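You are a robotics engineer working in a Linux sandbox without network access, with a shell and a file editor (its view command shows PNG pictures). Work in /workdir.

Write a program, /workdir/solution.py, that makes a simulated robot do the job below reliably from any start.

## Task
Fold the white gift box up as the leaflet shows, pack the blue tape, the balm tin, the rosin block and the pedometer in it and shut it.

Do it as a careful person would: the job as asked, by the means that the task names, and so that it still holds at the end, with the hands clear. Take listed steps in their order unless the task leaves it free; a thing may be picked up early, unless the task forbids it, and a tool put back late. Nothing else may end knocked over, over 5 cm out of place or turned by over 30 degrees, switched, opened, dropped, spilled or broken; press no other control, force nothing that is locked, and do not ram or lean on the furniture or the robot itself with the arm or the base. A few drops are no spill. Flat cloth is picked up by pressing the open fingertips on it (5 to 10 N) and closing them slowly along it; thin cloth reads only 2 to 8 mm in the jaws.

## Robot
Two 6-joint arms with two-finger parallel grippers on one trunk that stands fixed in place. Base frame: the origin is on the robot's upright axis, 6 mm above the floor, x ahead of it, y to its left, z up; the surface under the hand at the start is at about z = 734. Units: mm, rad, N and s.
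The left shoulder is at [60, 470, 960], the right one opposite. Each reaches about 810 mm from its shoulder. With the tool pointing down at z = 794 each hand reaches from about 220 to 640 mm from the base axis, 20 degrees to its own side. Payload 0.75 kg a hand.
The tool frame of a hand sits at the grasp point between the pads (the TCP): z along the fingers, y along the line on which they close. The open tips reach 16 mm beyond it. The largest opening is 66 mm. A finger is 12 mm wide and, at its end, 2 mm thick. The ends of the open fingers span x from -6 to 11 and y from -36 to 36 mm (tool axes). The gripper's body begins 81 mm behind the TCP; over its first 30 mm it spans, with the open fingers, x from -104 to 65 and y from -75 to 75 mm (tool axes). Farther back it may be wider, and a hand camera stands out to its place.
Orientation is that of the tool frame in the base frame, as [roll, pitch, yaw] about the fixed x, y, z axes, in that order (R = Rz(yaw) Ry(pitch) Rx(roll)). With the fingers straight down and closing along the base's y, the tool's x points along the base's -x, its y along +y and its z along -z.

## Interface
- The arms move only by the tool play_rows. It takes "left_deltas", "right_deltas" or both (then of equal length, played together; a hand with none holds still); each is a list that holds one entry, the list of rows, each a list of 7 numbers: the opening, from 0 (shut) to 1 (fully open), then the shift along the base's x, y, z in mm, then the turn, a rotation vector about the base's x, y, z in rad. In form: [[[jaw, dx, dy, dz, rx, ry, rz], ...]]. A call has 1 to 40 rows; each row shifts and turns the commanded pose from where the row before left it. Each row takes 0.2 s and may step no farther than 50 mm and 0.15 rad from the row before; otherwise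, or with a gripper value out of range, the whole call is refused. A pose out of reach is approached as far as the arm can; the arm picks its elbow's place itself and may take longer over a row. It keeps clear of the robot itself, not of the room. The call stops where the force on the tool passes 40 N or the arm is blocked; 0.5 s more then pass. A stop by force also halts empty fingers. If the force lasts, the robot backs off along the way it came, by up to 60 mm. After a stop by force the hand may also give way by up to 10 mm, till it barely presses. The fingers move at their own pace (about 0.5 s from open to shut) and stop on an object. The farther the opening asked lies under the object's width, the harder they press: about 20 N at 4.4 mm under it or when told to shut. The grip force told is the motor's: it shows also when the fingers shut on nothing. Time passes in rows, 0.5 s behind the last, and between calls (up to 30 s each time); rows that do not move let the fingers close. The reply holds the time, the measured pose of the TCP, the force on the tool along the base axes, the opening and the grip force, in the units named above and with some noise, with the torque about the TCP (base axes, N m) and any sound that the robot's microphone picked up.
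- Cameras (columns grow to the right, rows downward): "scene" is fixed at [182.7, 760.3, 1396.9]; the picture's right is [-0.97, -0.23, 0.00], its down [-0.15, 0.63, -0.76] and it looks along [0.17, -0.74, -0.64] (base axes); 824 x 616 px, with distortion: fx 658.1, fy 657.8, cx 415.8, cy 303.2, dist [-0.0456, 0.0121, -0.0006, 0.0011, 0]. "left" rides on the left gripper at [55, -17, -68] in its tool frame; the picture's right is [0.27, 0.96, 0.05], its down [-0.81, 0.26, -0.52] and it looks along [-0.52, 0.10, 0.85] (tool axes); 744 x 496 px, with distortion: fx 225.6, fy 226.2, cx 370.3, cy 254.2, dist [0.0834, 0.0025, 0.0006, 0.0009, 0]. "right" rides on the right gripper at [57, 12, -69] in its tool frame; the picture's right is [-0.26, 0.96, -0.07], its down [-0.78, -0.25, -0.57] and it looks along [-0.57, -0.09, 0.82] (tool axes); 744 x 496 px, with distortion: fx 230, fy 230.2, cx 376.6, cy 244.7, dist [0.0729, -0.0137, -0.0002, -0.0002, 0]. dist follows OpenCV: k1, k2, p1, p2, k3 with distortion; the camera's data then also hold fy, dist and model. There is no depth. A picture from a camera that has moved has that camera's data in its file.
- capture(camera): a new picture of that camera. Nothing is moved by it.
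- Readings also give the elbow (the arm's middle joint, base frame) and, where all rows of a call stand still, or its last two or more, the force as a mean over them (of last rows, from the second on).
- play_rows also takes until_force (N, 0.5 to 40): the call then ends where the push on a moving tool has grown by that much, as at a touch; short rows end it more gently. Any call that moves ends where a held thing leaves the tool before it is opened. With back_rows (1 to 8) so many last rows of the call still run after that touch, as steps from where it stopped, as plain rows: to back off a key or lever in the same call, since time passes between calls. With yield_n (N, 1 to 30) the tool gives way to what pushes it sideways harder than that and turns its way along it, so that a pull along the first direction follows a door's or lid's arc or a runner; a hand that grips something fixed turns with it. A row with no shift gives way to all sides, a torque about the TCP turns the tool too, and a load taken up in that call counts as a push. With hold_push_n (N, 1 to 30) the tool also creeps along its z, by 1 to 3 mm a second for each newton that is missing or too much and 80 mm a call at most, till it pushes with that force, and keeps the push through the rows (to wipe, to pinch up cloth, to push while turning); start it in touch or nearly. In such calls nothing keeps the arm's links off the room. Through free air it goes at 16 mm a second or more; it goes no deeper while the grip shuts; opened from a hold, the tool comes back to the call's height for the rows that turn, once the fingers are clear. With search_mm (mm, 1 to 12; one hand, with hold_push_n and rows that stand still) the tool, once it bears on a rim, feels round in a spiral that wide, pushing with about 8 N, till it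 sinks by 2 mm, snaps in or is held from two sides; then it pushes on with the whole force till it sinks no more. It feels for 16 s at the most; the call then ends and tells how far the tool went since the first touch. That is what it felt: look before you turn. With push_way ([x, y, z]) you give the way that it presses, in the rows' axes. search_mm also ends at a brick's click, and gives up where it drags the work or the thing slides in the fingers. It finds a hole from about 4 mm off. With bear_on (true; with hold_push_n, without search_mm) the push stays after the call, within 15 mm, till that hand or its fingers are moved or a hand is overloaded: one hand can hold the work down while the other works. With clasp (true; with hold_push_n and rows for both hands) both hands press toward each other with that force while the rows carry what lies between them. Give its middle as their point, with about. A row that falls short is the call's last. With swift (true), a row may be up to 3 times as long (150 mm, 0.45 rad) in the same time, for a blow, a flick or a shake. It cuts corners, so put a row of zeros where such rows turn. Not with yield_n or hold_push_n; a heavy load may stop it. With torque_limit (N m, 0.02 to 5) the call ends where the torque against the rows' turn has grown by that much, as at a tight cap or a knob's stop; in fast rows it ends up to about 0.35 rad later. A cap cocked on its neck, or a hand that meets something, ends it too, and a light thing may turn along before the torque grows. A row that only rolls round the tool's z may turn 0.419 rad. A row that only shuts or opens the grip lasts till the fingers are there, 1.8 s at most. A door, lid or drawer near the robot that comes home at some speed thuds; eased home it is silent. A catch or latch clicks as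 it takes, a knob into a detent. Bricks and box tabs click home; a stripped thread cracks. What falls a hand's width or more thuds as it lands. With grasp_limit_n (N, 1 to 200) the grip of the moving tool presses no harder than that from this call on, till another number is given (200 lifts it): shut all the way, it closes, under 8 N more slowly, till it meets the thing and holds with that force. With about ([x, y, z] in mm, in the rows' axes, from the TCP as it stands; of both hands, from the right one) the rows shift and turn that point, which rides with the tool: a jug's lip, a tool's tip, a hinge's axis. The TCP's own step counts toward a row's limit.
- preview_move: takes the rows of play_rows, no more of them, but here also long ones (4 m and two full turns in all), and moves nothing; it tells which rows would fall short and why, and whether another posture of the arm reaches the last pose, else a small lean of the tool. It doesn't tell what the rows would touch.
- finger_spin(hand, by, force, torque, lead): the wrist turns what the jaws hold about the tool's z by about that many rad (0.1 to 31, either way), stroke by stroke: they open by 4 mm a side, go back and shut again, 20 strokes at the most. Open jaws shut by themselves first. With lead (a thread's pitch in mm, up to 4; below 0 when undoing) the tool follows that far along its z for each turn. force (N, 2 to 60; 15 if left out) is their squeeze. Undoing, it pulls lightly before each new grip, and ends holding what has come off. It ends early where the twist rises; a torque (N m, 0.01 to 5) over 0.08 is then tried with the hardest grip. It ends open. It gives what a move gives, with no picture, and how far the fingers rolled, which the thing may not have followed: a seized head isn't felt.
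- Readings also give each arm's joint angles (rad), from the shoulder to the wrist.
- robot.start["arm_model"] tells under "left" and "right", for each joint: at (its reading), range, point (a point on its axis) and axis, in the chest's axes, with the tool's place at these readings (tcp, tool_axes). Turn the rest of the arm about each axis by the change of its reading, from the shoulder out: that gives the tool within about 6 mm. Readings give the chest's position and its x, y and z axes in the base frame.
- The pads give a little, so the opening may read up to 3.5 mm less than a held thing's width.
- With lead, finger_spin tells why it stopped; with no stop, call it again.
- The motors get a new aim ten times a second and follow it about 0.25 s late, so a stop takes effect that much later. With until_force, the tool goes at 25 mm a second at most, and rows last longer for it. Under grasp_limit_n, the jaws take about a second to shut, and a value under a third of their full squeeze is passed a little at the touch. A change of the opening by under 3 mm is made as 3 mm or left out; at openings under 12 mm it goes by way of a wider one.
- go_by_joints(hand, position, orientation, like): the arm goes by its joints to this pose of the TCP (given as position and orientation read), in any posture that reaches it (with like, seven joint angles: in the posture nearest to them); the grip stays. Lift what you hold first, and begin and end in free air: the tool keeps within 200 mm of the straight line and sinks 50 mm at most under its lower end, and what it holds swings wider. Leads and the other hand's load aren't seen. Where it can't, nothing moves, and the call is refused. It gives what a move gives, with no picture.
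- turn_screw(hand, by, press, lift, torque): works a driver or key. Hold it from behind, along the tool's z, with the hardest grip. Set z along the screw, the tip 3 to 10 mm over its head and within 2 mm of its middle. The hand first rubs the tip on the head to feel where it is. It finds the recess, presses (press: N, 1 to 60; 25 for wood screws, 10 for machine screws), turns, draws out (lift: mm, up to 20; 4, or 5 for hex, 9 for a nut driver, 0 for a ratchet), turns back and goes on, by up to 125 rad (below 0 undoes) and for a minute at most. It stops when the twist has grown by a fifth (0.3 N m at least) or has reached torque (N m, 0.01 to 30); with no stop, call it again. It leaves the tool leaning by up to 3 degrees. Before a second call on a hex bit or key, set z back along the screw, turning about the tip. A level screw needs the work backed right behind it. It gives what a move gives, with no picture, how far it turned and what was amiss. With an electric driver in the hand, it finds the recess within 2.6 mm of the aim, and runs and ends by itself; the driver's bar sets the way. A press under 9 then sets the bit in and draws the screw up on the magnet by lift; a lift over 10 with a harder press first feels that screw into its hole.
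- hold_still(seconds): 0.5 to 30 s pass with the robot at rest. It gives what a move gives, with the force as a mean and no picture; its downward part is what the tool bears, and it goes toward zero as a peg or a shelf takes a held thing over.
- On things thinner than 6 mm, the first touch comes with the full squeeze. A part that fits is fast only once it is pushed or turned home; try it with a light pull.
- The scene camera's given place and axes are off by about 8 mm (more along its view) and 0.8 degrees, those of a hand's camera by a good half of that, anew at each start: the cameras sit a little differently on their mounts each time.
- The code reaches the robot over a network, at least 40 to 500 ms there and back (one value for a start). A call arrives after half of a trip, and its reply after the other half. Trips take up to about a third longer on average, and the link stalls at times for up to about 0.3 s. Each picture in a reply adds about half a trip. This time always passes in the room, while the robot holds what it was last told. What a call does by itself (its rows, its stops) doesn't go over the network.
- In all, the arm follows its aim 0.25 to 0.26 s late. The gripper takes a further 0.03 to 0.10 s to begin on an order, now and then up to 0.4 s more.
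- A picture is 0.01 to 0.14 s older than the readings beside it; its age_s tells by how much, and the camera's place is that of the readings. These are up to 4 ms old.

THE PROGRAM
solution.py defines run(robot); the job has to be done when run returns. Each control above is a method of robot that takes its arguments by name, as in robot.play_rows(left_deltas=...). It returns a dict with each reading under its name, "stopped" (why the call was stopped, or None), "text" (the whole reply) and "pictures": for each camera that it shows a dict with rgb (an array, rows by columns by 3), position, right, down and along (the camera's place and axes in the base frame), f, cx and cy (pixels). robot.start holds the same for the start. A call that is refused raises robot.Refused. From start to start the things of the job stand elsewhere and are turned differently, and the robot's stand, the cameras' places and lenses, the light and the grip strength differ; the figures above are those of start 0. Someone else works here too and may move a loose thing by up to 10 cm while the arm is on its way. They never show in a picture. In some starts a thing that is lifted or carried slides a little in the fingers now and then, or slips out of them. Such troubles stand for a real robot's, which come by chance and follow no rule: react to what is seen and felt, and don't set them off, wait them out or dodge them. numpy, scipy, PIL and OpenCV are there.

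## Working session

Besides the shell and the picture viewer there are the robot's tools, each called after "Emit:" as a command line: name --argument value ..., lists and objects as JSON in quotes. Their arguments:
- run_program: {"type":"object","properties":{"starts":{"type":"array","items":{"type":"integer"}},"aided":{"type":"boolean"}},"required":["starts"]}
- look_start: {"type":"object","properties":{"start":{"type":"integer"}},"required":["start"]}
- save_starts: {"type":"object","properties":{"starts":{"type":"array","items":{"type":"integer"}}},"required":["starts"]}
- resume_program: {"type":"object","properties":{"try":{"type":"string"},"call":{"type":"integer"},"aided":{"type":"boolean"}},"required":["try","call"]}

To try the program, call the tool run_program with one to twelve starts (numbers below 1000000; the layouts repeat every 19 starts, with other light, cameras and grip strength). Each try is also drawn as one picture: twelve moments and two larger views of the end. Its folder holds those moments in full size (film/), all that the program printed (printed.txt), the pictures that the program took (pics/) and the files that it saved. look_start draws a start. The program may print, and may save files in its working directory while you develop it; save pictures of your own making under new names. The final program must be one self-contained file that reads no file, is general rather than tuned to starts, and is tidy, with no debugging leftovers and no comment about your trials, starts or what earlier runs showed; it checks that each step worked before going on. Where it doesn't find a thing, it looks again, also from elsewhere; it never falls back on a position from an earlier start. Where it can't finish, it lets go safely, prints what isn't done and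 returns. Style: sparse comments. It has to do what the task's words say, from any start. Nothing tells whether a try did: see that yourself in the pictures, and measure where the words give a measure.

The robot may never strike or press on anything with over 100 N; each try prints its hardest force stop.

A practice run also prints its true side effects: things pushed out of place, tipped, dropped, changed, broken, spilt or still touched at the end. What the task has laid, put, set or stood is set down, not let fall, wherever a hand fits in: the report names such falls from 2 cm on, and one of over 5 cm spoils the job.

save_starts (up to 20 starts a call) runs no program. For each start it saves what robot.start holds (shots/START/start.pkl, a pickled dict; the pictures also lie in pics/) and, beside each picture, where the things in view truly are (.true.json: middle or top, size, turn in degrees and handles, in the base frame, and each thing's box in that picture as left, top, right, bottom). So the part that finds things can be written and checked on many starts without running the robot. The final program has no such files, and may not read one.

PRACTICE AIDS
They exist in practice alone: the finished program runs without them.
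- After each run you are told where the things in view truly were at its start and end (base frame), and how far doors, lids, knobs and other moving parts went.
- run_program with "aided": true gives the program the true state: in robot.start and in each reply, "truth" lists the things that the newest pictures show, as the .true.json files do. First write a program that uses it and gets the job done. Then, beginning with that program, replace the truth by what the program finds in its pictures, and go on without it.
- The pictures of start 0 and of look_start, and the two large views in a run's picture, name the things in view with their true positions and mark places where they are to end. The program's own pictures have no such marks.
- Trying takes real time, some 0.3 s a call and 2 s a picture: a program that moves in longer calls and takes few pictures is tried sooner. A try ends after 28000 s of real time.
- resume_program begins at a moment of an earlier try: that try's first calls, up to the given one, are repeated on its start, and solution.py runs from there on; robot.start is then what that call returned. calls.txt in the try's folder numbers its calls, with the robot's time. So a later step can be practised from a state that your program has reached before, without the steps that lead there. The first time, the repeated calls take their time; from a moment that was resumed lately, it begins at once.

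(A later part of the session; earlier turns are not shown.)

```bash
cd /workdir && cat src/60_folds.py
```

```text
# ---------------------------------------------------------------- folding

WALL = 48.1


def edge(r, angle):
    """Where the outer face of a folded panel is at r from its crease, as x and z of the crease's frame."""
    return (rot(Y * rad(angle)) @ (-r, 0, -CARD / 2))[::2]


def pad(C, x, z, jaw, out, spin, tilt, along=0):
    """The outer finger's tip at a point of a crease's frame, leaning out and tilted along the crease."""
    p = vec(x, along, z)
    return C @ turn(p, Y, -out) @ turn(p, X, -tilt) @ tool(p + X * jaw / 2, spin), abs(jaw)


def onward(start, angles):
    return [start] + [angle for angle in angles if angle > start + 4]


def sign(name):
    return 1 if "right" in name else -1


class Folder(Observer):
    """The strokes that fold the card. Each gives options for the working hand and for the one that holds the box.

    A crease springs back to about 0.6 of the angle it was bent to, so panels are bent far past their place."""

    attempt = 0

    def holds(self, arm, spots, avoid=(), goals=()):
        def path(spot, spin, lean):
            stops = [standing(arm, apply(T, (*spot, CARD / 2)), spin, lean) for T in (self.box.place, *goals)]
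            return [above(stops[0], 60), *stops]

        return options(arm, path, spots, SPINS, LEANS, cost=lambda spot, spin, lean: (spin / 900) ** 2,
                       avoid=avoid, upright=0.5)

    def hover(self, option):
        other = self.other(option.arm)
        if not other.busy and clearance(option.balls, self.body(other)) < 35:
            self.park(other)
        self.goto(option.arm, *option.path()[0])
        option.arm.busy = True

    def hold(self, option, force):
        arm = option.arm
        self.hover(option)
        if not self.other(arm).busy:
            self.glance(self.other(arm))
        stop = option.path()[1]
        self.near(arm, stop[0], 10)
        self.work(arm, stop, (*stop, -Z * force))

    def stroke(self, option, holder=None):
        arm = option.arm
        if holder:
            self.hold(holder, 19)
        self.hover(option)
        self.glance(arm)
        self.perform(option)
        if self.other(arm).busy:
            self.leave(self.other(arm))

    def perform(self, option):
        """Play an option's path. Where that fails, the hand goes back the way it came."""
        arm, path = option.arm, option.path()
        try:
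            self.near(arm, path[1][0], 8)
            for acts, part in groupby(path[1:], callable):
                for act in part if acts else [partial(self.work, arm, *part, step=option.step)]:
                    act()
        except Failed:
            stops = [stop[:2] for stop in path if not callable(stop)]
            reached = np.argmin([np.dot(gap(arm.at, T), (1, 50)) + i / 2 for i, (T, _) in enumerate(stops)])
            self.work(arm, *stops[:max(reached, 1)][::-1], step=6)
            raise
        self.release(arm)

    def drag(self, goal):
        """Slide the open card by pressing on it with both hands, or with one where the other does not reach."""
        spots = [(0, -160), (-40, -110), (40, -110)] if self.box.angles["front"] < 4 else [(0, -40)]
        try:
            pair = self.choose(self.holds(self.left, [(0, 160), (0, 220), (0, 280)], goals=[goal]),
                               self.holds(self.right, spots, goals=[goal]))
        except Failed:
            pair = self.choose([o for arm in self.arms for o in self.holds(arm, [(0, -50)], goals=[goal])])
            self.park(self.other(pair[0].arm))
        paths, count = {}, int(max(gap(o.stops[1][0], o.stops[2][0])[0] for o in pair) / 5) + 2
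        for option in pair:
            self.hold(option, 9)
            _, (A, _), (B, _) = option.path()
            force = unit(B[:3, 3] - A[:3, 3]) * 4 - Z * 9
            paths[option.arm] = option.arm.line([(blend(A, B, t), 0, force) for t in np.linspace(0, 1, count)], 8)
        self.play(paths, False)
        for arm in paths:
            self.work(arm, arm.target)
            self.leave(arm)
        self.box.place = goal

    def pinches(self, arm, grips, motion, jaw, **traits):
        """Options that pinch an upright edge and slide the thing it belongs to."""
        def path(grip, spin, lean):
            T = grip @ pose(rot(Y * rad(lean)) @ rot(Z * rad(spin)))
            return [above((T, jaw), 50), (T, jaw), partial(self.grip, arm, 0), (T, 0), (motion @ T, 0),
                    partial(self.grip, arm, jaw), above((motion @ T, jaw), 55)]

        return options(arm, path, grips, (0, 180), (0, -20, 20), step=6, **traits)

    def carry(self, goal):
        grips, motion = [self.box.place @ tool((0, -83, 28))], goal @ inv(self.box.place)
        self.stroke(*self.choose([o for arm in self.arms[::-1] for o in self.pinches(arm, grips, motion, 36)]))
        self.box.place = goal

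    def push_box(self, way):
        def path(spin, *lean):
            start, end, off = ((self.box.place @ tool((0, y, 22), spin, lean), 60) for y in (-110, way - 95, way - 110))
            return [above(start, 60), start, end, off, above(off, 60)]

        self.stroke(*self.choose(options(self.right, path, (90, -90), (0, -15), (-15, -25, -35, -45), step=6)))
        self.box.place = self.box.place @ shift(0, way, 0)

    def start_side(self, arm, name):
        """Pin a flat side and lift the rest of the blank by its far edge."""
        other = "left side" if name == "right side" else "right side"

        def path(spin, tilt):
            C = self.box.crease(name) @ pose(rot(Z * np.pi))
            x, z = edge(WALL, self.box.angles[other]) + (-163, CARD / 2)
            inward, start = C[:3, 0], deg(np.arctan2(z, -x))
            down = pad(C, x - 4, -CARD / 2, OPEN, 6, spin, tilt)
            arc = [pad(C, *edge(np.hypot(x, z), start + t) - (0, z), 58, 6, spin, tilt)[0]
                   for t in (0, 1, 3, 6, 10, 15, 20, 26, 36, 25, 18)]
            off = shift(*inward * -8) @ arc[-1], OPEN
            return [above(down, 60), down, (*down, -Z * 4),
                    partial(self.work, arm, (arc[0], 30, inward * 5 - Z * 3), step=30, grasp_limit_n=5 + 3 * self.attempt),
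                    partial(self.grip, arm, 30), *[(T, 30, inward * 5 + Z * 2) for T in arc[1:]],
                    partial(self.work, arm, off, grasp_limit_n=200), above(off, 40)]

        tilts = (0, -15, 15, -25, 25) if self.box.angles[other] > 8 else (0,)
        return options(arm, path, (90, -90), tilts, step=3, upright=2), self.holds(self.other(arm), [(sign(name) * 89, 0)])

    def side_options(self, arm, name, path):
        spots = product((0, -20 * sign(name)), (-20 * sign(name), -40 * sign(name)))
        return options(arm, path, (90, -90), (0, -15, -30, -40), (0, -25), step=3), self.holds(self.other(arm), spots)

    def fold_side(self, arm, name):
        def path(*posture):
            C, start = self.box.crease(name), self.box.angles[name]

            def at(t, off=0):
                if t > 90:
                    return pad(C, *edge(WALL - 10, t), 50, 0, *posture)
                (x, z), out = edge(WALL, t), np.interp(t, (60, 90), (12, 0))
                below = min(z + 1 + 6 * np.sin(rad(posture[1])), 10)
                return pad(C, x + below * np.tan(rad(out)) - off, z - below, 50, out, *posture)

            fold = [(*at(t), C[:3, 0] * 6 * max(np.sin(rad(t)), t < 90) + Z * 3.6 * np.cos(rad(t)))
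                    for t in onward(start, (25, 35, 45, 60, 75, 90, 105, 120, 135, 145, 152, 160))]
            return [above(at(start, 6), 60), at(start, 6), *fold, partial(self.dwell, 10),
                    *map(at, (140, 120, 100, 80, 70)), above(at(70), 45)]

        return self.side_options(arm, name, path)

    def straighten_side(self, arm, name):
        def path(*posture):
            C = self.box.crease(name)
            start, end = (pad(C, edge(WALL, t)[0], 34, 40, 0, *posture) for t in (self.box.angles[name] - 15, 96))
            return [above(start, 40), start, (*end, C[:3, 0] * (3 + 2 * self.attempt)), partial(self.dwell, 5),
                    start, above(start, 40)]

        return self.side_options(arm, name, path)

    def fold_ear(self, arm, name):
        s, f = sign(name), -1 if "front" in name else 1

        def path(spin, tilt, early):
            def at(t):
                cos, sin = np.cos(rad(t)), np.sin(rad(t))
                p = s * (82.5 + 1.5 * cos - 48 * sin), f * (83 + 48 * cos + 7 * sin), 11
                lean = s * np.interp(t, (80, 145), (4, -15)), f * tilt * np.interp(t, (-10, 60), (early, 1))
                return self.box.place @ tool(p, spin, lean) @ shift(0, 18 * s * np.sign(spin), 0), 36

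            fold = [at(t) for t in onward(self.box.angles[name] - 18, (-10, 0, *range(15, 136, 15), 145))]
            return [above(fold[0], 55), *fold, partial(self.dwell, 5), *map(at, (120, 95, 70, 60)), above(at(60), 60)]

        return (options(arm, path, (90, -90), (17, 25, 35), (0, 1), upright=0,
                        cost=lambda spin, tilt, early: ((tilt - 25) / 30) ** 2),
                self.holds(self.other(arm), [(0, 0), (0, -f * 40)]))

    def tip_up(self, arm, name):
        """Pin the flat front or back wall, and tip the box up over that crease by one of its sides."""
        if name == "front":
            top, spot, grips, leans = 45, (0, -103), [(82.5, 20, 25), (82.5, 50, 25)], product((20, 0), (-15, 0))
        else:
            top, spot, grips, leans = 38, (0, 103), [(-81.5, -10, 14), (-81.5, -20, 14)], product((-35, -25), (0, -8))
        top += 6 * self.attempt

        def path(grip, spin, lean):
            C = crease(name)

            def at(part, jaw=0):
                p = apply(C @ turn(vec(0, 0, 0), Y, -top * part) @ inv(C), grip)
                return self.box.place @ tool(p, spin, (0, np.interp(part, (0, 1), lean))), jaw

            return [above(at(0, 30), 50), at(0, 30), partial(self.grip, arm, 0),
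                    *[(*at(part), Z * 2) for part in (0.1, 0.25, 0.5, 0.75, 1)], partial(self.dwell, 3),
                    at(0.75), at(0.55), partial(self.leave, self.other(arm), 70),
                    at(0.25), at(0), partial(self.grip, arm, 30), above(at(0, 30), 50)]

        return (options(arm, path, grips, (90, -90), leans, step=6, upright=0,
                        cost=lambda grip, spin, lean: (35 - np.ptp(lean)) / 100),
                self.holds(self.other(arm), [spot]))

    def roll_front(self, arm, name):
        """Raise the front wall, bend it over between the fingers, and squeeze until its tabs click."""
        def path(*posture):
            C, start = self.box.crease("front"), self.box.angles["front"] - 8
            inward = C[:3, 0]

            def at(x, z, out, jaw):
                return pad(C, x, z, -jaw, out, *posture)

            under = at(*edge(112, start), 45, 0)
            up = [(*at(*edge(88, t), 45, 0), inward * 3) for t in onward(start, (40, 55, 70, 90))]
            over = [(*at(*stop), inward * 3 - Z * force) for *stop, force in (
                (17, 84, 42, 26, 2), (33, 72, 38, 44, 4), (39, 54, 27, 46, 5), (38, 38, 14, 41, 6),
                (33, 24, 6, 35, 6), (28, 14, 0, 30, 4), (26, 6, -5, 31, 2))]
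            rock = [partial(self.work, arm, (*at(3.5, 7, out, 0), inward * -8)) for out in (-5, 4, -5, 4, -5)]
            return [above(under, 60), under, *up, *over, partial(self.grip, arm, 0), *rock, at(3.5, 7, 0, 0),
                    partial(self.grip, arm, 30), (at(3.5, 77, 0, 0)[0], 30)]

        return (options(arm, path, (90, -90), (0, -12, 12, -24, 24), upright=1.4),
                self.holds(self.other(arm), [(0, 0), (0, 30), (0, 60)]))

    def raise_lid(self, arm, name):
        def path(out, *posture):
            C, start, top = self.box.crease("back"), self.box.angles["back"] - 4, 120 + 8 * self.attempt

            def at(t, r=232):
                lid = self.box.folded(back=min(t, 90), lid=max(t - 90, 0)).frame("lid")
                return pad(C, *apply(inv(C) @ lid, (0, 86.6 + r, -2.5))[::2], 0, out, *posture)

            return [above(at(start, 266), 60), at(start, 266), *map(at, np.linspace(start, top, 10)),
                    partial(self.dwell, 10), *map(at, (105, 90, 75, 60, 45)), at(45, 275), above(at(45, 275), 60)]

        return (options(arm, path, (35, 45), (90, -90), (0, -15, 15), step=8),
                self.holds(self.other(arm), [(0, 0), (0, -30)], self.box.folded(back=90, lid=30).balls()))

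    def bend(self, arm, name):
        """Pinch a wing or the flap and turn it about its crease, with the fingers slanted along the crease."""
        flap = name == "flap"
        top = (125 if flap else 153) + 4 * self.attempt

        def path(spin, slant):
            back = self.box.angles["back"]

            def at(t, jaw=0, out=0):
                box = self.box.folded(back=np.interp(t, (0.6 * top, top), (back, 16)) if flap else back)
                T = pose(np.c_[-X, Z, Y], (-26, 0 if flap else -34 * sign(name), 0))
                T = T @ pose(rot(Y * rad(-slant)) @ rot(Z * rad(spin))) @ shift(0, 0, -out)
                return box.crease(name) @ turn(vec(0, 0, 0), Y, t) @ T, jaw

            start = self.box.angles[name]
            return [at(start, 36, 55), at(start, 36), partial(self.pinch, arm), *map(at, np.linspace(start, top, 11)),
                    partial(self.dwell, 8), *map(at, np.linspace(top, 0.62 * top, 4)),
                    partial(self.grip, arm, 20), at(0.62 * top, 20, 55)]

        slants = (90, 75, 105, 60, 120) if flap else [90 - sign(name) * s for s in (62, 57)]
        return (options(arm, path, (0, 180), slants, step=3, upright=0),
                self.holds(self.other(arm), [(0, 0), (0, -30)], self.box.balls()))

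    def pinch(self, arm):
        self.grip(arm, 0)
        if arm.width < 0.8:
            raise Failed("the fingers shut on nothing")

    def on_lid(self, back, lid, r, spin, tilt, off=0):
        lean = np.interp(back + lid, (40, 90, 150, 180), (70, 50, 25, 10))
        off += CARD / 2 + 6 * abs(np.sin(rad(180 - back - lid - lean)))
        p = apply(Box(np.eye(4)).folded(back=back, lid=lid).frame("lid"), (0, 134.4 + r, -off))
        return self.box.place @ tool(p, spin, (tilt, lean)), 0

    def at_front(self, y, z, spin, tilt, lean):
        return self.box.place @ tool((0, y - 6 * np.cos(rad(lean)), z - 6 * np.sin(rad(lean))), spin, (tilt, -lean)), 0

    def on_flap(self, lid, flap, *posture):
        p = apply(Box(np.eye(4)).folded(back=90, lid=lid, flap=flap).frame("flap"), (0, 317.5, -CARD / 2))
        return self.at_front(*p[1:], *posture)

    def closings(self):
        def lower(*posture):
            back, lid = self.box.angles["back"], self.box.angles["lid"]
            way = [(60, 15, 130), (75, 20, 90), (85, 25, 50), (90, 35, 45), (90, 50, 45), (90, 64, 45)]
            return [*[self.on_lid(back, lid, 150, *posture, off) for off in (50, 25)],
                    self.on_lid(back + 10, lid, 150, *posture),
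                    *[(*self.on_lid(*stop, *posture), -Z * 4 * (stop[1] > 30)) for stop in way if stop[0] > back + 10]]

        def tuck(*posture):
            wait = self.at_front(-96, 44, *posture)
            return [above(wait, 40), wait, self.at_front(-89, 44, *posture), self.at_front(-105, 44, *posture),
                    self.at_front(-105, 120, *posture), self.on_flap(64, 45, *posture), self.on_flap(80, 104, *posture)]

        def tilted(spin, tilt, *_):
            return (tilt / 60) ** 2

        return (options(self.left, lower, (0, 180), (0, -15, 15, -30), cost=tilted, upright=0),
                options(self.right, tuck, (0, 180), (0, -15, 15, -30), (28, 38, 45, 55), cost=tilted, upright=0))

    def close_lid(self, lower, tuck):
        """The left hand pushes the lid down while the right one stops the box, then tucks the flap in."""
        left, right = self.arms
        self.hover(tuck)
        self.glance(right)
        stops = tuck.path()
        self.near(right, stops[1][0])
        self.work(right, stops[2])
        self.hover(lower)
        self.work(left, *lower.path()[1:], step=5)
        self.work(right, *stops[3:6], step=8)
        for lid, flap in ((64, 73), (66, 90), (70, 104), (75, 108), (80, 108)):
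            self.play({left: left.line([(*self.on_lid(90, lid, 45, *lower.path.args), -Z * 7)], 1),
                       right: right.line([(*self.on_flap(lid, flap, *tuck.path.args), Y * 4 * (flap > 80))], 3)}, False)
        self.work(right, self.at_front(-100, 72, *tuck.path.args))
        self.work(left, (*self.on_lid(90, 90, 45, *lower.path.args), -Z * 10))
        self.dwell(15)
        self.leave(right, 40)
        self.leave(left)
```

```bash
cd /workdir && cat src/70_job.py; cat dev/harness.py
```

```text
# ---------------------------------------------------------------- the job

# A fold is done once its panel stands at the least angle; after tells what angles the stroke usually leaves.
Fold = namedtuple("Fold", "stroke hand panel least after")

FRONT = [Fold(Folder.start_side, "left", "left side", 6, {"left side": 13}),
         Fold(Folder.start_side, "right", "right side", 6, {"right side": 10, "left side": 20}),
         Fold(Folder.fold_side, "right", "left side", 68, {"left side": 87}),
         Fold(Folder.fold_side, "left", "right side", 68, {"right side": 87}),
         Fold(Folder.fold_ear, "right", "left front ear", 76, {"left front ear": 86}),
         Fold(Folder.fold_ear, "right", "right front ear", 76, {"right front ear": 86}),
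         Fold(Folder.straighten_side, "right", "left side", 84, {"left side": 87}),
         Fold(Folder.straighten_side, "left", "right side", 84, {"right side": 87}),
         Fold(Folder.tip_up, "left", "front", 14, {"front": 22}),
         Fold(Folder.roll_front, "right", "inner", 80, {"front": 90, "top": 88, "inner": 92})]
BACK = [Fold(Folder.fold_ear, "left", "left back ear", 76, {"left back ear": 87}),
        Fold(Folder.fold_ear, "left", "right back ear", 76, {"right back ear": 87}),
        Fold(Folder.tip_up, "right", "back", 6.5, {"back": 10}),
        Fold(Folder.raise_lid, "left", "back", 30, {"back": 42, "lid": 12})]
LID = [Fold(Folder.bend, "left", "right wing", 84, {"right wing": 89}),
       Fold(Folder.bend, "left", "left wing", 84, {"left wing": 89}),
       Fold(Folder.bend, "left", "flap", 60, {"flap": 72, "back": 24})]
SPOTS = (35, 35), (-35, 35), (35, -33), (-35, -33)


class Job(Folder):
    STAGES = {"find_blank": "finding the box", "map_table": "finding the tray", "make_room": "laying the box out",
              "recalibrate": "measuring the box", "fold_front": "folding the sides and the front",
              "fold_back": "folding the back", "fold_lid": "folding the wings and the flap",
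              "pack": "packing the goods", "shut": "shutting the lid", "return_tray": "putting the tray back"}

    @contextmanager
    def trial(self):
        try:
            yield
        except (Failed, self.robot.Refused):
            self.let_go()

    def let_go(self):
        for arm in self.arms:
            if arm.busy:
                with suppress(Failed, self.robot.Refused):
                    self.work(arm, (arm.at, arm.width + 12 * (arm.width > 1)), grasp_limit_n=200)
                    self.work(arm, shift(0, 0, max(5, self.ground + 75 - arm.at[2, 3])) @ arm.at, step=8)
                self.release(arm)

    def crowding(self, P, trays):
        """The cost of having the box's low points P close to other things."""
        rooms = [self.table.read(self.table.to_things, P)] + [outside(apply(inv(T), P), TRAY) for T in trays]
        return 3 * sum(tight(room.min(), 25) for room in rooms)

    def station(self, wish, folds, trays, more=()):
        """The place near the wished one where the folds, and more strokes, are easiest to do, and its cost."""
        now, tried = self.box, set()

        def terms(offset):
            yield (norm(offset) / 7) ** 2
            self.box = Box(shift(*offset[:2] * 10, 0) @ wish @ pose(rot(Z * offset[2] * 0.05)), now.angles)
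            P = self.box.balls()[:, :3]
            yield self.crowding(P[P[:, 2] < self.ground + 20], trays)
            yield 3 * tight(self.table.read(self.table.to_edge, self.box.balls(["left side"])).min(), 25)
            for fold in folds:
                if self.box.angles[fold.panel] < fold.least:
                    yield self.weigh(*fold.stroke(self, getattr(self, fold.hand), fold.panel))[1]
                    self.box = self.box.folded(**fold.after)
            for stroke in more:
                yield self.weigh(*stroke())[1]

        best, least = np.zeros(3), np.inf
        for steps in np.multiply.outer((3, 1), [0 * X, X, Y, Z, -X, -Y, -Z]):
            while least > 0.9 and (fresh := [offset for offset in best + steps if tuple(offset) not in tried]):
                tried.add(tuple(fresh[0]))
                if (cost := sum_below(terms(fresh[0]), least)) < least:
                    best, least, place = fresh[0], cost, self.box.place
        self.box = now
        return place, least

    def wish(self, x, y, yaw):
        return level(x, y, self.box.place[2, 3], rad(yaw))

    def bring_box(self, goal, within):
        for _ in range(4):
            mm, angle = gap(self.box.place, goal)
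            if max(mm, 200 * angle) < within:
                return
            with self.trial():
                (self.carry if self.box.angles["inner"] > 70 else self.drag)(goal)
            self.observe(("back", "lid") if self.box.angles["back"] > 5 else ())

    def move_tray(self, goal):
        def crowded(grip, *_):
            return tight(min(good.distance(grip[:3, 3]) for good in loose), 30) if loose else 0

        loose = [good for good in self.goods if not good.packed]
        for tries in range(4):
            self.find_tray()
            mm, angle = gap(self.tray, goal)
            if max(mm, 100 * angle) < 15 + 6 * tries:
                return
            if loose:
                self.find_goods(loose, self.tray)
            P, along, _ = rim(TRAY - 2, 12, TRAY_FLOOR + 0.5, 30)
            grips = [self.tray @ tool(p, deg(np.arctan2(a[1], a[0]))) for p, a in zip(P, along)]
            grips.sort(key=lambda T: abs(np.cross(T[:3, 3] - self.tray[:3, 3], goal[:3, 3] - self.tray[:3, 3])[2]))
            with self.trial():
                option, = self.choose(self.pinches(self.right, grips[:10], goal @ inv(self.tray), 22, cost=crowded))
                self.hover(option)
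                self.perform(option)
                self.tray = goal
        raise Failed("the tray would not slide")

    def make_room(self):
        wish = self.wish(382, 90, 8)
        self.site, cost = self.station(wish, FRONT, [self.tray])
        site, least = self.station(wish, FRONT, [])
        if cost > least + 1.5:
            self.site, card, outline = site, Box(site).balls()[:, :3], rim(TRAY, 12, 0)[0]

            def unfit(T):
                rooms = [self.table.read(field, apply(T, outline)) for field in (self.table.to_edge, self.table.to_things)]
                return (self.crowding(card, [T]) + tight(np.min(rooms), 30)
                        + norm(T[:2, 3] - (400, -250)) / 300)

            self.move_tray(min((shift(x, y, 0) @ self.tray for x in range(-150, 151, 15) for y in range(-360, 0, 15)), key=unfit))
        self.observe()
        self.bring_box(self.site, 12)

    def recalibrate(self):
        self.survey.new_place(self.box.place)
        for arm in self.arms:
            self.park(self.other(arm))
            self.calibrate(arm)

    def fold(self, folds):
        """Do the first fold that is not as it should be, until all are."""
        names, tries = list(dict.fromkeys(name for fold in folds for name in fold.after)), [0] * len(folds)
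        while True:
            self.observe(names)
            due = [i for i, fold in enumerate(folds) if self.box.angles[fold.panel] < fold.least * (1 - 0.025 * tries[i])]
            if not due:
                return
            fold, self.attempt = folds[due[0]], tries[due[0]]
            if self.attempt == 4:
                raise Failed(f"the {fold.panel} would not fold")
            tries[due[0]] += 1
            self.bring_box(self.site, 28)
            with self.trial():
                self.stroke(*self.choose(*fold.stroke(self, getattr(self, fold.hand), fold.panel)))
                self.box = self.box.folded(**fold.after)

    def fold_front(self):
        self.fold(FRONT)

    def fold_back(self):
        self.site, _ = self.station(self.wish(400, 45, 12), BACK, [self.tray])
        self.bring_box(self.site, 15)
        self.fold(BACK)

    def fold_lid(self):
        self.site, _ = self.station(self.wish(390, 45, 20), LID, [self.tray])
        self.bring_box(self.site, 15)
        self.fold(LID)

    def transfers(self, good, spot):
        """Options that pick a good up and lay it on a spot in the box, with the same lean at both ends."""
        others = [other for other in self.goods if other is not good and not other.packed]

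        def jaw(spin):
            return min(OPEN, 16 + (good.width if good.round or spin % 180 else 2 * good.half[1]))

        def path(spin, lean, turned):
            L = pose(rot(Y * rad(lean)))
            pick = good.place @ tool((0, 0, 7), spin) @ L, jaw(spin)
            lay = self.box.place @ tool((*spot, 7 + CARD / 2), turned) @ L, jaw(spin) - 7
            return [above(pick, 70), pick, lay, above(lay, 65)]

        def crowded(spin, *_):
            fingers = apply(good.place @ tool((0, 0, 0), spin), [(0, s * (jaw(spin) / 2 + 4), 0) for s in (-1, 1)])
            return sum(2 * tight(other.distance(fingers).min(), 20) for other in others) + (jaw(spin) - jaw(90)) / 10

        spins = range(0, 360, 20 if good.round else 90)
        return options(self.right, path, spins, (0, -15, 15, -25, 25, -35, 35), (0, 90, 180, 270), cost=crowded, smooth=False),

    def transfer(self, good, option):
        arm = option.arm
        self.hover(option)
        place = good.find(self.look(arm), self.ground + TRAY_FLOOR)
        if place is None or gap(place, good.place)[0] > 12:
            raise Failed(f"the {good.name} has moved")
        good.place[:3, 3] = place[:3, 3]
        _, (A, _), (B, jaw), _ = option.path()
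        self.near(arm, A)
        self.grip(arm, 0)
        width = arm.width
        if not good.width - 7 < width < jaw + 3:
            raise Failed(f"the {good.name} is not in the fingers")
        ways = []
        for t in np.linspace(0, 1, 12):
            p, q = blend(A, B, t)[:3, 3], arm.joints(A) * (1 - t) + arm.joints(B) * t
            height = np.interp(outside(apply(inv(self.box.place), p), 88), (60, 110), (66, 36))
            ways.append(pose(arm.fk(q + arm.offset)[:3, :3], p + Z * height))
        self.move(arm, ways[0])
        self.swing(arm, [arm.joints(T) for T in ways[1:]], 0)
        if abs(arm.width - width) > 6:
            raise Failed(f"the {good.name} has slipped")
        self.near(arm, B, 10)
        self.work(arm, B)
        self.grip(arm, width + 11)
        self.leave(arm, 70)

    def check_goods(self, goods, *places):
        self.find_goods(goods, *places)
        for good in goods:
            good.packed = outside(apply(inv(self.box.place), good.place[:3, 3]), 64) < 0

    def pack(self):
        self.find_goods(self.goods, self.tray)
        jobs = list(zip(self.goods, SPOTS))
        self.site, _ = self.station(self.box.place, [], [self.tray], [partial(self.transfers, *jobs[0])])
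        for good, spot in jobs:
            for _ in range(4):
                self.observe(("back", "lid"))
                self.bring_box(self.site, 25)
                self.find_goods([other for other in self.goods if not other.packed], self.tray, self.box.place)
                with self.trial():
                    self.transfer(good, *self.choose(*self.transfers(good, spot)))
                self.check_goods([good], self.box.place, self.tray)
                if good.packed:
                    break
            else:
                raise Failed(f"the {good.name} could not be laid in the box")

    def shut(self):
        self.site, _ = self.station(self.box.place, [], [self.tray], [self.closings])
        for _ in range(3):
            self.fold(LID)
            self.bring_box(self.site, 15)
            with self.trial():
                self.close_lid(*self.choose(*self.closings()))
                self.box = self.box.folded(back=88, lid=91, flap=90)
            self.observe(("back", "lid"))
            if self.box.angles["back"] + self.box.angles["lid"] > 176:
                return
        raise Failed("the lid would not stay shut")

    def return_tray(self):
        home = self.table.tray
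        if self.tray is home:
            return
        way = next(mm for mm in range(0, 500, 5) if not self.crowding(apply(self.box.place @ shift(0, mm, 0), GRIDS["floor"]), [home]))
        if way > 15:
            self.push_box(way)
        self.move_tray(home)

def run(robot):
    job, todo = Job(robot), dict(Job.STAGES)
    try:
        for stage in Job.STAGES:
            getattr(job, stage)()
            del todo[stage]
    except (Failed, robot.Refused) as trouble:
        job.let_go()
        print(f"Stopped: {trouble}. Not done: {', '.join(todo.values())}.")
    for arm in job.arms:
        with suppress(Failed, robot.Refused):
            job.park(arm)

import pickle, base64, zlib, io, traceback, time, sys
np.set_printoptions(precision=1,suppress=True,linewidth=200)
SHORT={'left side':'Ls','right side':'Rs','left front ear':'Lf','right front ear':'Rf','left back ear':'Lb','right back ear':'Rb','front':'F','top':'T','inner':'I','back':'B','lid':'lid','left wing':'Lw','right wing':'Rw','flap':'flap'}
LONG={'front wall':'front','wall top':'top','inner wall':'inner','back wall':'back','left lid wing':'left wing','right lid wing':'right wing','lid flap':'flap','':'floor'}
MOCK='MOCK' in globals(); JOB=[]; DATA=[]; BRIEF=[]; LOGF=open('log.txt','w')
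f0=lambda v:','.join(f'{x:.0f}' for x in v)
def log(*a): print(f'#{JOB[0].robot.n}' if JOB else '',*a,file=LOGF,flush=True)
def brief(s): BRIEF.append(s); log('>>',s)
def xyyaw(T): return f0([*T[:2,3],deg(heading(T))])
def show(b): return f'({xyyaw(b.place)}) '+' '.join(f'{s}={b.angles[n]:.0f}' for n,s in SHORT.items() if abs(b.angles[n])>1.5)
class Spy:
    def __init__(s,robot): s.r=robot; s.start=robot.start; s.Refused=robot.Refused; s.n=0; s.keys=set(robot.start)|{'taken'}; s.truth={}; s.raw=None
    def __getattr__(s,k):
        f=getattr(s.r,k)
        def g(**kw):
            s.n+=1
            try: r=f(**kw)
            except s.Refused as e: s.n-=1; log('   ',k,'refused',str(e)[:100]); raise
            if k=='capture': s.truth.update({t['name']:t for t in r.get('truth',[])}); s.raw=r['pictures'][kw['camera']]
            else: s.truth={}
            if k=='play_rows':
                j=JOB[0]; o=''
                for a in j.arms:
                    a.read(r)
                    if a.busy and j.box:
                        R=j.box.place; p=apply(inv(R),a.at[:3,3])
                        o+=f" {a.name[0]}({f0(p[:2])},{p[2]:.1f})e({f0(p-apply(inv(R),a.target[:3,3]))})w{a.width:.0f}F({f0(a.push@R[:3,:3])}){norm(r[a.name+'_wrist_force']):.0f}"
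                if o: log('      ',o)
            for l in r['text'].splitlines():
                if k!='capture' and l.split(':')[0] not in s.keys and 'allow a turn' not in l and 'stops so far' not in l and '_mean ' not in l: log('   [',l[:150],']')
            return r
        return g
class Pk(pickle.Pickler):
    def persistent_id(s,o):
        if isinstance(o,Spy): return 'spy'
        if isinstance(o,type) and o.__module__==Spy.__module__: return o.__name__
def true_box(job,names=()):
    """true box in the true frame"""
    spy=job.robot
    for more in (0,1):
        b=Box(np.eye(4),getattr(job,'tb',job.box).angles); got=[]; seen=set()
        for t in spy.truth.values():
            n=LONG.get(t['name'][15:],t['name'][15:])
            if t['name'].startswith('white gift box') and n in PANELS: b.angles[n]=t.get('now',0); seen.add(n); got+=[(n,t['centre'])]*(n not in ('lid','flap','left wing','right wing'))
        if more or (len(got)>3 and set(names)<=seen): break
        spy.capture(camera='scene')
    if len(got)<3: return None
    def mid(n):
        o=np.array(PANELS[n][3]); return np.r_[(o.min(0)+o.max(0))/2,0]-Y*1.5*(n=='inner')
    P=np.array([apply(b.frame(n),mid(n)) for n,_ in got]); Q=np.array([c for _,c in got]); p,q=P-P.mean(0),Q-Q.mean(0)
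    R=rot(Z*np.arctan2(np.cross(p,q)[:,2].sum(),(p*q)[:,:2].sum())); b.place=pose(R,Q.mean(0)-R@P.mean(0)); b.place[2,3]=job.box.place[2,3]
    b.seen=seen; job.tb=b; return b
def wrap(cls,name):
    def deco(f):
        old=getattr(cls,name); setattr(cls,name,lambda *a,**k:f(old,*a,**k))
    return deco
AIDED=lambda j:'truth' in j.robot.start or bool(j.robot.truth)
@wrap(Observer,'picture')
def _(old,j,arm=None):
    v=old(j,arm); v.raw={**j.robot.raw,'rgb':int(np.asarray(j.robot.raw['rgb']).sum())}; return v
@wrap(View,'calibrate')
def _(old,v,*a): v.cal=a; old(v,*a)
def tracked(old,j,views,names,kind):
    if MOCK: return j.box
    t0=time.process_time(); est=None if OPT.get('truth')=='only' else old(); t0=time.process_time()-t0
    tb=true_box(j,names) if AIDED(j) else None
    if tb:
        if getattr(j,'regauge',True): j.gauge=j.box.place@inv(tb.place); j.regauge=False; log('gauge',j.box.place[:2,3]-tb.place[:2,3],deg(heading(j.gauge)).round(1))
        tb=Box(j.gauge@tb.place,{n:tb.angles[n] if n in tb.seen else j.box.angles[n] for n in PANELS})
    DATA.append(dict(n=j.robot.n,kind=kind,prior=Box(j.box.place,j.box.angles).__dict__,names=list(names),true=tb and tb.__dict__.copy(),est=est and est.__dict__.copy(),views=[(v.raw,v.cal) for v in views]))
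    o=f'{kind} '+(show(tb or est) if tb or est else 'LOST')
    if tb and 'only'!=OPT.get('truth'):
        o+=' | LOST' if not est else f' | err {est.place[:2,3]-tb.place[:2,3]} {deg(heading(est.place)-heading(tb.place)):.1f} '+' '.join(f'{s}{est.angles[n]-tb.angles[n]:+.0f}' for n,s in SHORT.items() if abs(est.angles[n]-tb.angles[n])>2.5)
    log(o,f'{t0:.1f}s')
    return (tb or j.box) if OPT.get('truth') else est
@wrap(Observer,'track')
def _(old,j,views,names): return tracked(lambda:old(j,views,names),j,views,names,'see')
@wrap(Observer,'follow')
def _(old,j,view): return tracked(lambda:old(j,view),j,[view],(),'  glance')
@wrap(Observer,'calibrate')
def _(old,j,arm):
    v=old(j,arm); j.regauge=True; log('calibrated',arm.name,len(v),len(j.survey.sightings),arm.offset*1000,arm.mount[3:],f'z {j.survey.z:.1f} rms {np.sqrt(np.mean(j.survey.misses**2)):.2f}',np.array(j.survey.places)); return v
def why(j,os,cost):
    s=f'cost {cost:.2f}'
    for o in os:
        m=np.minimum(o.q-o.arm.limits[:,0],o.arm.limits[:,1]-o.q).min(0)
        s+=f' | {o.arm.name[0]} j{m.argmin()} {m.min():.2f} room {j.room(o.balls):.0f} '+str([a for a in o.path.args if not isinstance(a,np.ndarray)]).replace(' ','')
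    return s+(f' | apart {clearance(os[0].balls,os[1].balls):.0f}' if len(os)>1 else '')
@wrap(Planner,'choose')
def _(old,j,*lists):
    os,cost=j.weigh(*lists); name=os[0].path.func.__qualname__.split('.')[1]
    if name!='watch' or cost>1.5: log('=====',name,why(j,os,cost))
    if name not in ('watch','touch'): BRIEF.append(name.split('_')[0][:5]+(f'({cost:.1f})' if cost>1.5 else ''))
    if cost>4: raise Failed('no room')
    return os
@wrap(Job,'station')
def _(old,j,*a):
    t0=time.process_time(); r=old(j,*a); brief(f'[{xyyaw(r[0])} c{r[1]:.1f}]'); log(f'{time.process_time()-t0:.0f}s'); return r
@wrap(Job,'let_go')
def _(old,j):
    e=sys.exc_info()[1]; brief(f'!#{j.robot.n} {str(e)[:75]}!'); log(' > '.join(f'{t.name}' for t in traceback.extract_tb(e.__traceback__))); old(j)
@wrap(Job,'observe')
def _(old,j,*a):
    if sys._getframe(2).f_code.co_name in ('fold','pack','shut'): checkpoint(j)
    old(j,*a)
@wrap(Good,'find')
def _(old,g,view,z):
    T=old(g,view,z); t=JOB[0].robot.truth.get(g.name); log('   ',g.name,T is not None and xyyaw(T),t and f0([*t['centre'],t['yaw'],t['tilt']])); return T
@wrap(Observer,'find_tray')
def _(old,j):
    old(j); t=j.robot.truth.get('gift goods tray'); log('tray',xyyaw(j.tray),t and f0([*t['centre'],t['yaw']]))
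def checkpoint(job):
    if MOCK: return
    with open(f'ck_{job.robot.n}.pkl','wb') as f:
        b=io.BytesIO(); Pk(b).dump((job,job.robot.n)); f.write(zlib.compress(b.getvalue()))
Table.__getstate__=lambda t:{**t.__dict__,'to_edge':t.to_edge.round().astype('f4'),'to_things':np.minimum(t.to_things,80).round().astype('f4')}
def run(robot):
    spy=Spy(robot)
    if STATE:
        class Up(pickle.Unpickler):
            def persistent_load(s,k): return spy if k=='spy' else globals()[k]
        job,spy.n=Up(io.BytesIO(zlib.decompress(base64.b64decode(STATE)))).load()
    else: job=Job(spy); job.stage='find_blank'
    JOB.append(job); stages=list(Job.STAGES)
    try:
        if 'exp' in OPT: globals()[OPT['exp']](job)
        for job.stage in stages[stages.index(job.stage):stages.index(OPT.get('to',stages[-1]))+1]:
            log('########',job.stage); getattr(job,job.stage)()
        for a in job.arms: job.park(a)
        brief('DONE')
    except Exception as e:
        brief(f'FAIL #{spy.n} '+'>'.join(f'{t.name}:{t.lineno}' for t in traceback.extract_tb(e.__traceback__)[1:] if t.name not in ('_','<lambda>'))+' '+repr(e)[:100])
    print(' '.join(BRIEF)[-900:]); pickle.dump(DATA,open('data.pkl','wb'))
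```

```bash
cd /workdir && grep -n "########" runs/061_start0/log.txt; awk '/######## shut/{f=1} f' runs/061_start0/log.txt | cut -c1-260 | head -70
```

```text
1:#0 ######## find_blank
2:#0 ######## map_table
7:#54 ######## make_room
45:#99 ######## recalibrate
52:#144 ######## fold_front
230:#383 ######## fold_back
308:#498 ######## fold_lid
369:#586 ######## pack
440:#674 ######## shut
#674 ######## shut
#674 >> [431,19,19 c0.8]
#674 1s
#679 see (401,19,28) Ls=90 Rs=90 Lf=90 Rf=90 Lb=84 Rb=97 F=89 T=92 I=87 B=24 lid=11 Lw=89 Rw=88 flap=73 0.0s
#679 ===== pinches cost 0.02 | r j1 0.14 room 95 [0,0]
#681   glance (401,19,28) Ls=90 Rs=90 Lf=90 Rf=90 Lb=84 Rb=97 F=89 T=92 I=87 B=27 lid=11 Lw=89 Rw=88 flap=73 0.0s
#682         r(0,-82,36.9)e(1,1,1)w36F(-1,-0,0)5
#683         r(-1,-83,28.0)e(-1,0,-0)w36F(-2,-1,1)5
#684         r(-1,-83,25.8)e(-1,-0,-2)w9F(-2,-0,3)14
#685         r(12,-95,27.4)e(-2,1,-1)w9F(-0,-0,1)24
#686         r(17,-95,33.6)e(3,1,5)w36F(1,0,-4)28
#687         r(14,-97,80.0)e(-0,-1,-3)w36F(-0,-0,2)8
#693 see (430,19,20) Ls=90 Rs=90 Lf=90 Rf=90 Lb=84 Rb=97 F=89 T=91 I=88 B=27 lid=10 Lw=89 Rw=88 flap=73 0.0s
#693 ===== closings cost 0.42 | l j2 0.18 room 32 [0,15] | r j1 0.28 room 68 [0,0,28] | apart 71
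#695   glance (430,19,20) Ls=90 Rs=90 Lf=90 Rf=90 Lb=84 Rb=97 F=89 T=91 I=88 B=27 lid=10 Lw=89 Rw=88 flap=73 0.0s
#696         r(0,-101,41.9)e(0,0,1)w0F(-1,-1,1)6
#697         r(1,-94,41.3)e(1,1,0)w0F(-2,-2,1)20
#698         r(1,-94,41.3)e(1,1,0)w0F(-2,-2,1)19
#699         l(0,143,161.1)e(0,96,92)w0F(-99,-205,-215)13 r(1,-94,41.3)e(1,1,0)w0F(-2,-2,1)19
#700         l(0,50,66.8)e(0,3,-2)w0F(-2,-1,-2)19 r(1,-94,41.2)e(1,0,0)w0F(-2,-2,1)19
#701         l(0,50,66.6)e(0,3,-3)w0F(-2,-2,-2)15 r(-0,-85,111.6)e(-0,0,0)w0F(0,-1,-0)19
#702         l(-1,51,63.4)e(-1,4,-6)w0F(-1,-0,-3)7 r(0,-80,104.6)e(0,-0,2)w0F(0,0,-1)19
#703         l(-1,51,60.2)e(-1,5,-7)w0F(-0,0,-2)18 r(3,-76,97.1)e(3,1,3)w0F(2,3,-2)22
#704         l(-1,51,57.1)e(-1,7,-7)w0F(-0,-1,-3)19 r(1,-76,82.3)e(1,-1,1)w0F(1,4,-1)14
#705         l(-0,48,54.7)e(-0,4,-6)w0F(-0,-0,-3)18 r(3,-75,71.6)e(3,1,4)w0F(-0,3,-2)7
#706         l(-0,47,52.4)e(-0,5,-5)w0F(-0,0,-3)20 r(3,-74,60.1)e(3,4,7)w0F(1,2,-3)7
#707         l(-0,47,52.4)e(-0,4,-5)w0F(-0,0,-3)18 r(-2,-105,67.7)e(-2,0,-2)w0F(-0,-1,1)23
#708         l(0,45,51.9)e(0,3,2)w0F(-1,-1,-11)24 r(-2,-105,67.8)e(-2,0,-1)w0F(-0,-1,1)22
#710         l(0,45,51.7)e(0,3,1)w0F(-1,-1,-11)21 r(-2,-105,107.8)e(-2,-0,-1)w0F(-0,-1,1)8
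#712         l(0,43,105.9)e(0,2,-4)w0F(0,1,3)8
#718 see (434,10,19) Ls=90 Rs=90 Lf=90 Rf=90 Lb=84 Rb=97 F=89 T=91 I=88 B=88 lid=52 Lw=89 Rw=88 flap=59 0.0s
#723 see (434,10,19) Ls=90 Rs=90 Lf=90 Rf=90 Lb=84 Rb=97 F=89 T=91 I=88 B=88 lid=52 Lw=89 Rw=88 flap=59 0.0s
#723 ===== bend cost 54.94 | l j1 -0.48 room -2 [180,60] | r j1 0.21 room 45 [(0,-30),-135,(35,50)] | apart -17
#723 >> !#723 no room!
#723 trial > fold > <lambda> > _
#728 see (434,10,19) Ls=90 Rs=90 Lf=90 Rf=90 Lb=84 Rb=97 F=89 T=91 I=88 B=88 lid=52 Lw=89 Rw=88 flap=59 0.0s
#728 ===== closings cost 0.00 | l j1 0.33 room 158 [0,0] | r j1 0.25 room 54 [0,0,45] | apart 20
#730   glance (434,10,19) Ls=90 Rs=90 Lf=90 Rf=90 Lb=84 Rb=97 F=89 T=91 I=88 B=88 lid=52 Lw=89 Rw=88 flap=59 0.0s
#731         r(0,-100,39.9)e(0,0,0)w0F(-1,-1,0)18
#732         r(0,-94,39.5)e(0,-1,-0)w0F(-1,-1,1)18
#733         r(0,-94,39.4)e(0,-1,-0)w0F(-1,-1,1)18
#734         l(1,-49,127.2)e(1,-0,4)w0F(0,-0,-2)24 r(0,-94,39.4)e(0,-1,-0)w0F(-1,-1,1)18
#735         l(1,-49,127.1)e(1,-0,3)w0F(-0,-0,-2)24 r(0,-84,110.4)e(0,-0,0)w0F(0,1,-0)15
#736         l(1,-20,119.2)e(1,-67,50)w0F(14,-36,-42)21 r(2,-80,102.8)e(2,-1,1)w0F(-1,0,-0)9
#737         l(1,11,103.6)e(1,-36,34)w0F(11,-19,-32)17 r(2,-79,102.7)e(2,-0,1)w0F(-1,0,-0)9
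#738         l(2,30,108.7)e(2,-17,40)w0F(8,-14,-37)36 r(2,-79,102.7)e(2,-0,1)w0F(-1,0,-0)9
#739         l(2,29,107.0)e(2,-17,39)w0F(9,-13,-36)37 r(0,-73,94.4)e(0,3,2)w0F(-0,0,0)18
#740         l(2,27,103.9)e(2,-17,39)w0F(6,-12,-35)37 r(1,-71,82.5)e(1,3,3)w0F(-1,0,0)16
#741         l(2,25,98.9)e(2,-18,38)w0F(7,-10,-34)36 r(-1,-72,68.0)e(-1,4,2)w0F(-0,-1,0)5
#742         l(2,25,94.5)e(2,-17,37)w0F(6,-9,-34)34 r(1,-73,54.2)e(1,4,2)w0F(0,0,-0)18
#743         l(2,25,94.4)e(2,-17,37)w0F(6,-10,-34)35 r(-0,-103,66.0)e(-0,2,-2)w0F(-1,-2,2)22
#744         l(2,25,86.2)e(2,-16,36)w0F(4,-9,-36)36 r(-0,-103,65.8)e(-0,2,-2)w0F(-0,-2,1)21
#746         l(2,25,86.1)e(2,-16,36)w0F(4,-9,-36)37 r(0,-104,105.4)e(0,-0,-2)w0F(-1,-0,2)9
#748         l(1,36,106.6)e(1,-6,-4)w0F(1,-2,1)8
#754 see (434,10,19) Ls=90 Rs=90 Lf=90 Rf=90 Lb=84 Rb=97 F=89 T=91 I=88 B=88 lid=58 Lw=88 Rw=87 flap=73 0.0s
#759 see (434,10,19) Ls=90 Rs=90 Lf=90 Rf=90 Lb=84 Rb=97 F=89 T=91 I=88 B=88 lid=58 Lw=88 Rw=87 flap=73 0.0s
#759 ===== closings cost 0.00 | l j1 0.25 room 150 [0,0] | r j1 0.19 room 41 [0,0,55] | apart 20
#761   glance (434,10,19) Ls=90 Rs=90 Lf=90 Rf=90 Lb=88 Rb=98 F=89 T=91 I=88 B=88 lid=58 Lw=88 Rw=87 flap=73 0.0s
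#762         r(0,-100,39.5)e(0,-0,0)w0F(-0,1,0)18
#763         r(-1,-93,38.9)e(-1,-0,-0)w0F(-0,0,1)17
#764         r(-1,-92,38.9)e(-1,0,-0)w0F(-1,0,1)17
#765         l(-1,-56,113.1)e(-1,0,2)w0F(1,-1,-2)28 r(-1,-92,38.9)e(-1,0,-0)w0F(-1,0,1)18
#766         l(-1,-56,113.1)e(-1,0,2)w0F(1,-1,-2)28 r(-0,-83,109.3)e(-0,-0,-0)w0F(0,1,1)12
#767         l(-1,-18,86.2)e(-1,-65,17)w0F(10,-37,-29)26 r(-0,-79,101.1)e(-0,-1,0)w0F(1,1,-1)17
#768         l(-3,21,68.7)e(-3,-26,-0)w0F(6,-10,-10)19 r(-0,-79,101.1)e(-0,-1,0)w0F(1,1,-1)17
#769         l(-6,54,54.6)e(-6,7,-15)w0F(0,2,3)19 r(-0,-79,101.1)e(-0,-1,0)w0F(1,1,-1)18
#770         l(-4,53,56.7)e(-4,7,-11)w0F(0,-0,-1)16 r(-0,-72,93.9)e(-0,3,2)w0F(1,2,-0)15
#771         l(-4,52,53.7)e(-4,7,-11)w0F(-1,1,0)18 r(-0,-71,81.5)e(-0,3,3)w0F(1,2,-0)16
#772         l(-4,51,51.3)e(-4,7,-10)w0F(0,-1,-1)17 r(-1,-71,68.2)e(-1,4,3)w0F(1,2,-1)18
#773         l(-4,49,47.9)e(-4,7,-10)w0F(-1,1,0)18 r(-0,-73,54.7)e(-0,3,4)w0F(1,2,-1)18
```

```bash
cd /workdir && grep -n "def shut" -A60 old/exp_ctx5.py | cut -c1-240 | head -90; ls runs | tail -20
```

```text
174:def shut(j):
175-    L,R=j.arms; b=true_box(j); b0,l0=b.angles['back'],b.angles['lid']
176-    def P(back,lid,r,k,off=0):
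177-        lean=np.interp(back+lid,(40,90,150,180),(70,50,25,10)); off+=6*abs(np.sin(rad(180-back-lid-lean)))
178-        p=apply(inv(j.box.place)@posed(j,back=back,lid=lid).frame('lid'),(0,134.4+r,-1.5-off))
179-        return j.box.place@tool(p,k[0],(k[1],lean)),0
180-    path=[(b0,l0,150,25),(b0+10,l0,150,0),(60,15,130,0),(75,20,90,0),(85,25,50,0),(90,35,45,0),(90,50,45,0),(90,64,45,0)]
181-    S=lambda y,z,k:(j.box.place@tool((0,y-6*np.cos(rad(k[2])),z-6*np.sin(rad(k[2]))),k[0],(k[1],-k[2])),0)
182-    F=lambda lid,flap,k:S(*apply(inv(j.box.place)@posed(j,back=90,lid=lid,flap=flap).frame('flap'),(0,297.5+20,-1.5))[1:],k)
183-    w,h=j.choose([Option(L,[P(*s[:3],k,s[3]) for s in path],(k[1]/60)**2,k=k) for k in product((0,180),(0,-15,15,-30))],
184-      [Option(R,[S(-88,44,k),F(64,60,k),F(80,104,k)],(k[1]/60)**2,k=k) for k in product((0,180),(0,-15,15,-30),(28,38,45,55))])
185-    j.approach(R,*S(-96,44,h.k),40,0); j.work(R,S(-89,44,h.k))
186-    j.goto(L,*P(*path[0][:3],w.k,50)); L.busy=True
187-    j.work(L,*[P(*s[:3],w.k,s[3])+(-Z*4*(s[1]>30),) for s in path],step=5); T_(j,'down')
188-    j.work(R,S(-105,44,h.k),S(-105,120,h.k),F(64,45,h.k),step=8); T_(j,'there')
189-    for lid,fl in ((64,73),(66,90),(70,104),(75,108),(80,108)):
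190-        j.play({L:L.line([P(90,lid,45,w.k)+(-Z*7,)],1),R:R.line([F(lid,fl,h.k)+(Y*4*(fl>80),)],3)},False); T_(j,(lid,fl))
191-    j.work(R,S(-100,72,h.k)); T_(j,'clear'); j.work(L,P(90,90,45,w.k)+(-Z*10,)); T_(j,90)
192-    j.work(R,S(-100,85,h.k),S(-56,85,h.k),S(-56,56,h.k),S(-56,56,h.k)+(-Z*15,),step=5); T_(j,'press'); j.robot.hold_still(seconds=15)
193-    j.leave(L); T_(j,'one'); j.leave(R); j.box.angles.update(back=90,lid=90); j.park(L); j.robot.hold_still(seconds=25); T_(j,'rest',only='B lid flap Lw Rw')
194-
195-
196-def astride(C,t,r,k,w=0):
197-    T=pose(np.c_[-X,Z,Y],(-r,k[2],0))@pose(rot(Y*rad(-k[1]))@rot(Z*rad(k[0])))
198-    return C@turn(vec(0,0,0),Y,t)@T,w
199-
200-
201-def squeeze(j,arm,name,to=163):
202-    th=true_box(j).angles[name]; s=1 if name[0]=='r' else -1
203-    def Q(t,k,r=26,more=0): return astride(j.box.crease(name),t/2-90,-r*np.sin(rad(t/2)),k,2*r*np.cos(rad(t/2))+3+more)
204-    w,h=j.choose([Option(arm,[(Q(th,k)[0]@shift(0,0,-55),60)]+[Q(t,k) for t in (th,100,130,to)],((abs(k[1]-90)-45)/60)**2,k=k) for k in product((0,180),[90-s*(90-c) for c in (28,38,50,65,80)],(-10*s,))],holds(j,j.other(arm),[(0,0),(0,-3
205-    T,jaw=Q(th,w.k,more=16); j.goto(arm,T@shift(0,0,-55),jaw); arm.busy=True; j.move(arm,T); j.settle(arm); T_(j,'astride',arm.name)
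206-    for ts in ((th,100,120),(140,155,to)): j.work(arm,*[Q(t,w.k) for t in ts],step=2); T_(j,ts[-1],arm.name)
207-    j.robot.hold_still(seconds=8); j.work(arm,Q(130,w.k),Q(90,w.k,more=10)); j.work(arm,arm.target@shift(0,0,-55),step=12); j.box.angles[name]=to*0.59
208-    j.leave(arm,5); j.leave(h.arm); T_(j,'rest',arm.name)
209-
051_start0
052_start0
053_start0
054_start0
055_start0
056_start0
057_start0
058_start0
059_start0
060_start15
060_start18
060_start5
060_start6
060_start8
061_start0
061_start13
061_start14
061_start18
061_start5
061_start6
```

```bash
cd /workdir && ls runs/058_start0 runs/061_start0 | tr '\n' ' '; echo; cat runs/058_start0/printed.txt | cut -c1-220 | tail -32
```

```text
runs/058_start0: calls.txt ck_shut_689.pkl film film.png pics printed.txt servo.pkl solution.py  runs/061_start0: calls.txt ck_144.pkl ck_166.pkl ck_189.pkl ck_210.pkl ck_229.pkl ck_250.pkl ck_271.pkl ck_292.pkl ck_309.pkl ck_353.pkl ck_379.pkl ck_396.pkl ck_418.pkl ck_437.pkl ck_473.pkl ck_493.pkl ck_512.pkl ck_535.pkl ck_558.pkl ck_581.pkl ck_588.pkl ck_608.pkl ck_632.pkl ck_654.pkl ck_674.pkl ck_713.pkl ck_718.pkl ck_723.pkl ck_749.pkl ck_754.pkl ck_780.pkl data.pkl film film.png log.txt pics printed.txt solution.py 
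#662 down: T=86 F=89 I=94 lid=58 Lf=90 B=90 flap=73 Lb=90 Rb=90 Lw=100 B(393,16,735,-13,0) l(-1,50,68.1)e(-1,3,-1)w0g15F(0,-3,-4)19 r(-0,-95,39.7)e(-0,-0,-1)w0g16F(-0,-1,2)13
#664 there: Rw=87 B(393,16,735,-13,0) l(-1,50,67.9)e(-1,3,-1)w0g16F(0,-3,-4)16 r(-0,-85,109.7)e(-0,-1,-2)w0g16F(-1,0,1)14
#666 (64, 73): flap=80 lid=63 B(393,16,735,-13,0) l(-3,50,64.4)e(-3,3,-5)w0g16F(0,-3,-5)6 r(-1,-81,101.9)e(-1,-1,-1)w0g16F(0,-0,0)14
#668 (66, 90): flap=94 lid=69 B=89 B(393,16,735,-13,0) l(-3,51,62.3)e(-3,4,-5)w0g16F(1,-4,-5)17 r(0,-76,94.7)e(0,2,1)w0g16F(-1,4,-0)16
#670 (70, 104): flap=109 lid=75 B=87 B(393,16,735,-13,0) l(-3,51,59.7)e(-3,6,-5)w0g16F(1,-5,-6)20 r(1,-73,82.0)e(1,2,1)w0g16F(-0,1,1)11
#672 (75, 108): lid=80 B(393,16,735,-13,0) l(-3,50,56.8)e(-3,7,-4)w0g16F(1,-5,-6)19 r(1,-75,67.0)e(1,1,-0)w0g16F(-1,-0,2)6
#674 (80, 108): flap=104 lid=86 B(393,16,735,-13,0) l(-3,49,53.7)e(-3,7,-4)w0g16F(0,-5,-6)23 r(1,-78,52.6)e(1,0,-1)w0g16F(-1,1,2)6
#676 clear: flap=92 B(393,16,735,-13,0) l(-3,49,53.5)e(-3,6,-4)w0g15F(0,-4,-6)17 r(-2,-107,68.4)e(-2,-2,-1)w0g16F(1,1,-1)8
#678 90: B=90 lid=92 flap=88 B(393,16,735,-13,0) l(-3,46,48.1)e(-3,4,-2)w0g16F(0,-2,-9)18 r(-3,-108,68.1)e(-3,-2,-1)w0g16F(0,2,-1)8
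#680 press: Lb=91 B(393,16,735,-13,0) l(-3,46,48.1)e(-3,4,-2)w0g16F(1,-3,-10)17 r(-7,-67,43.2)e(-7,-6,-10)w0g15F(2,-3,-9)17
#684 one: Ls=90 B(393,16,735,-13,0) l(-0,41,112.2)e(0,0,0)w0g16F(0,0,0)8 r(-7,-68,43.0)e(-7,-7,-10)w0g15F(2,-2,-9)18
#689 rest: flap=88 lid=92 Lw=100 Rw=88 Rs=90 B(393,16,735,-13,0) r(-1,-61,113.8)e(0,0,0)w0g16F(0,-0,-0)9
```

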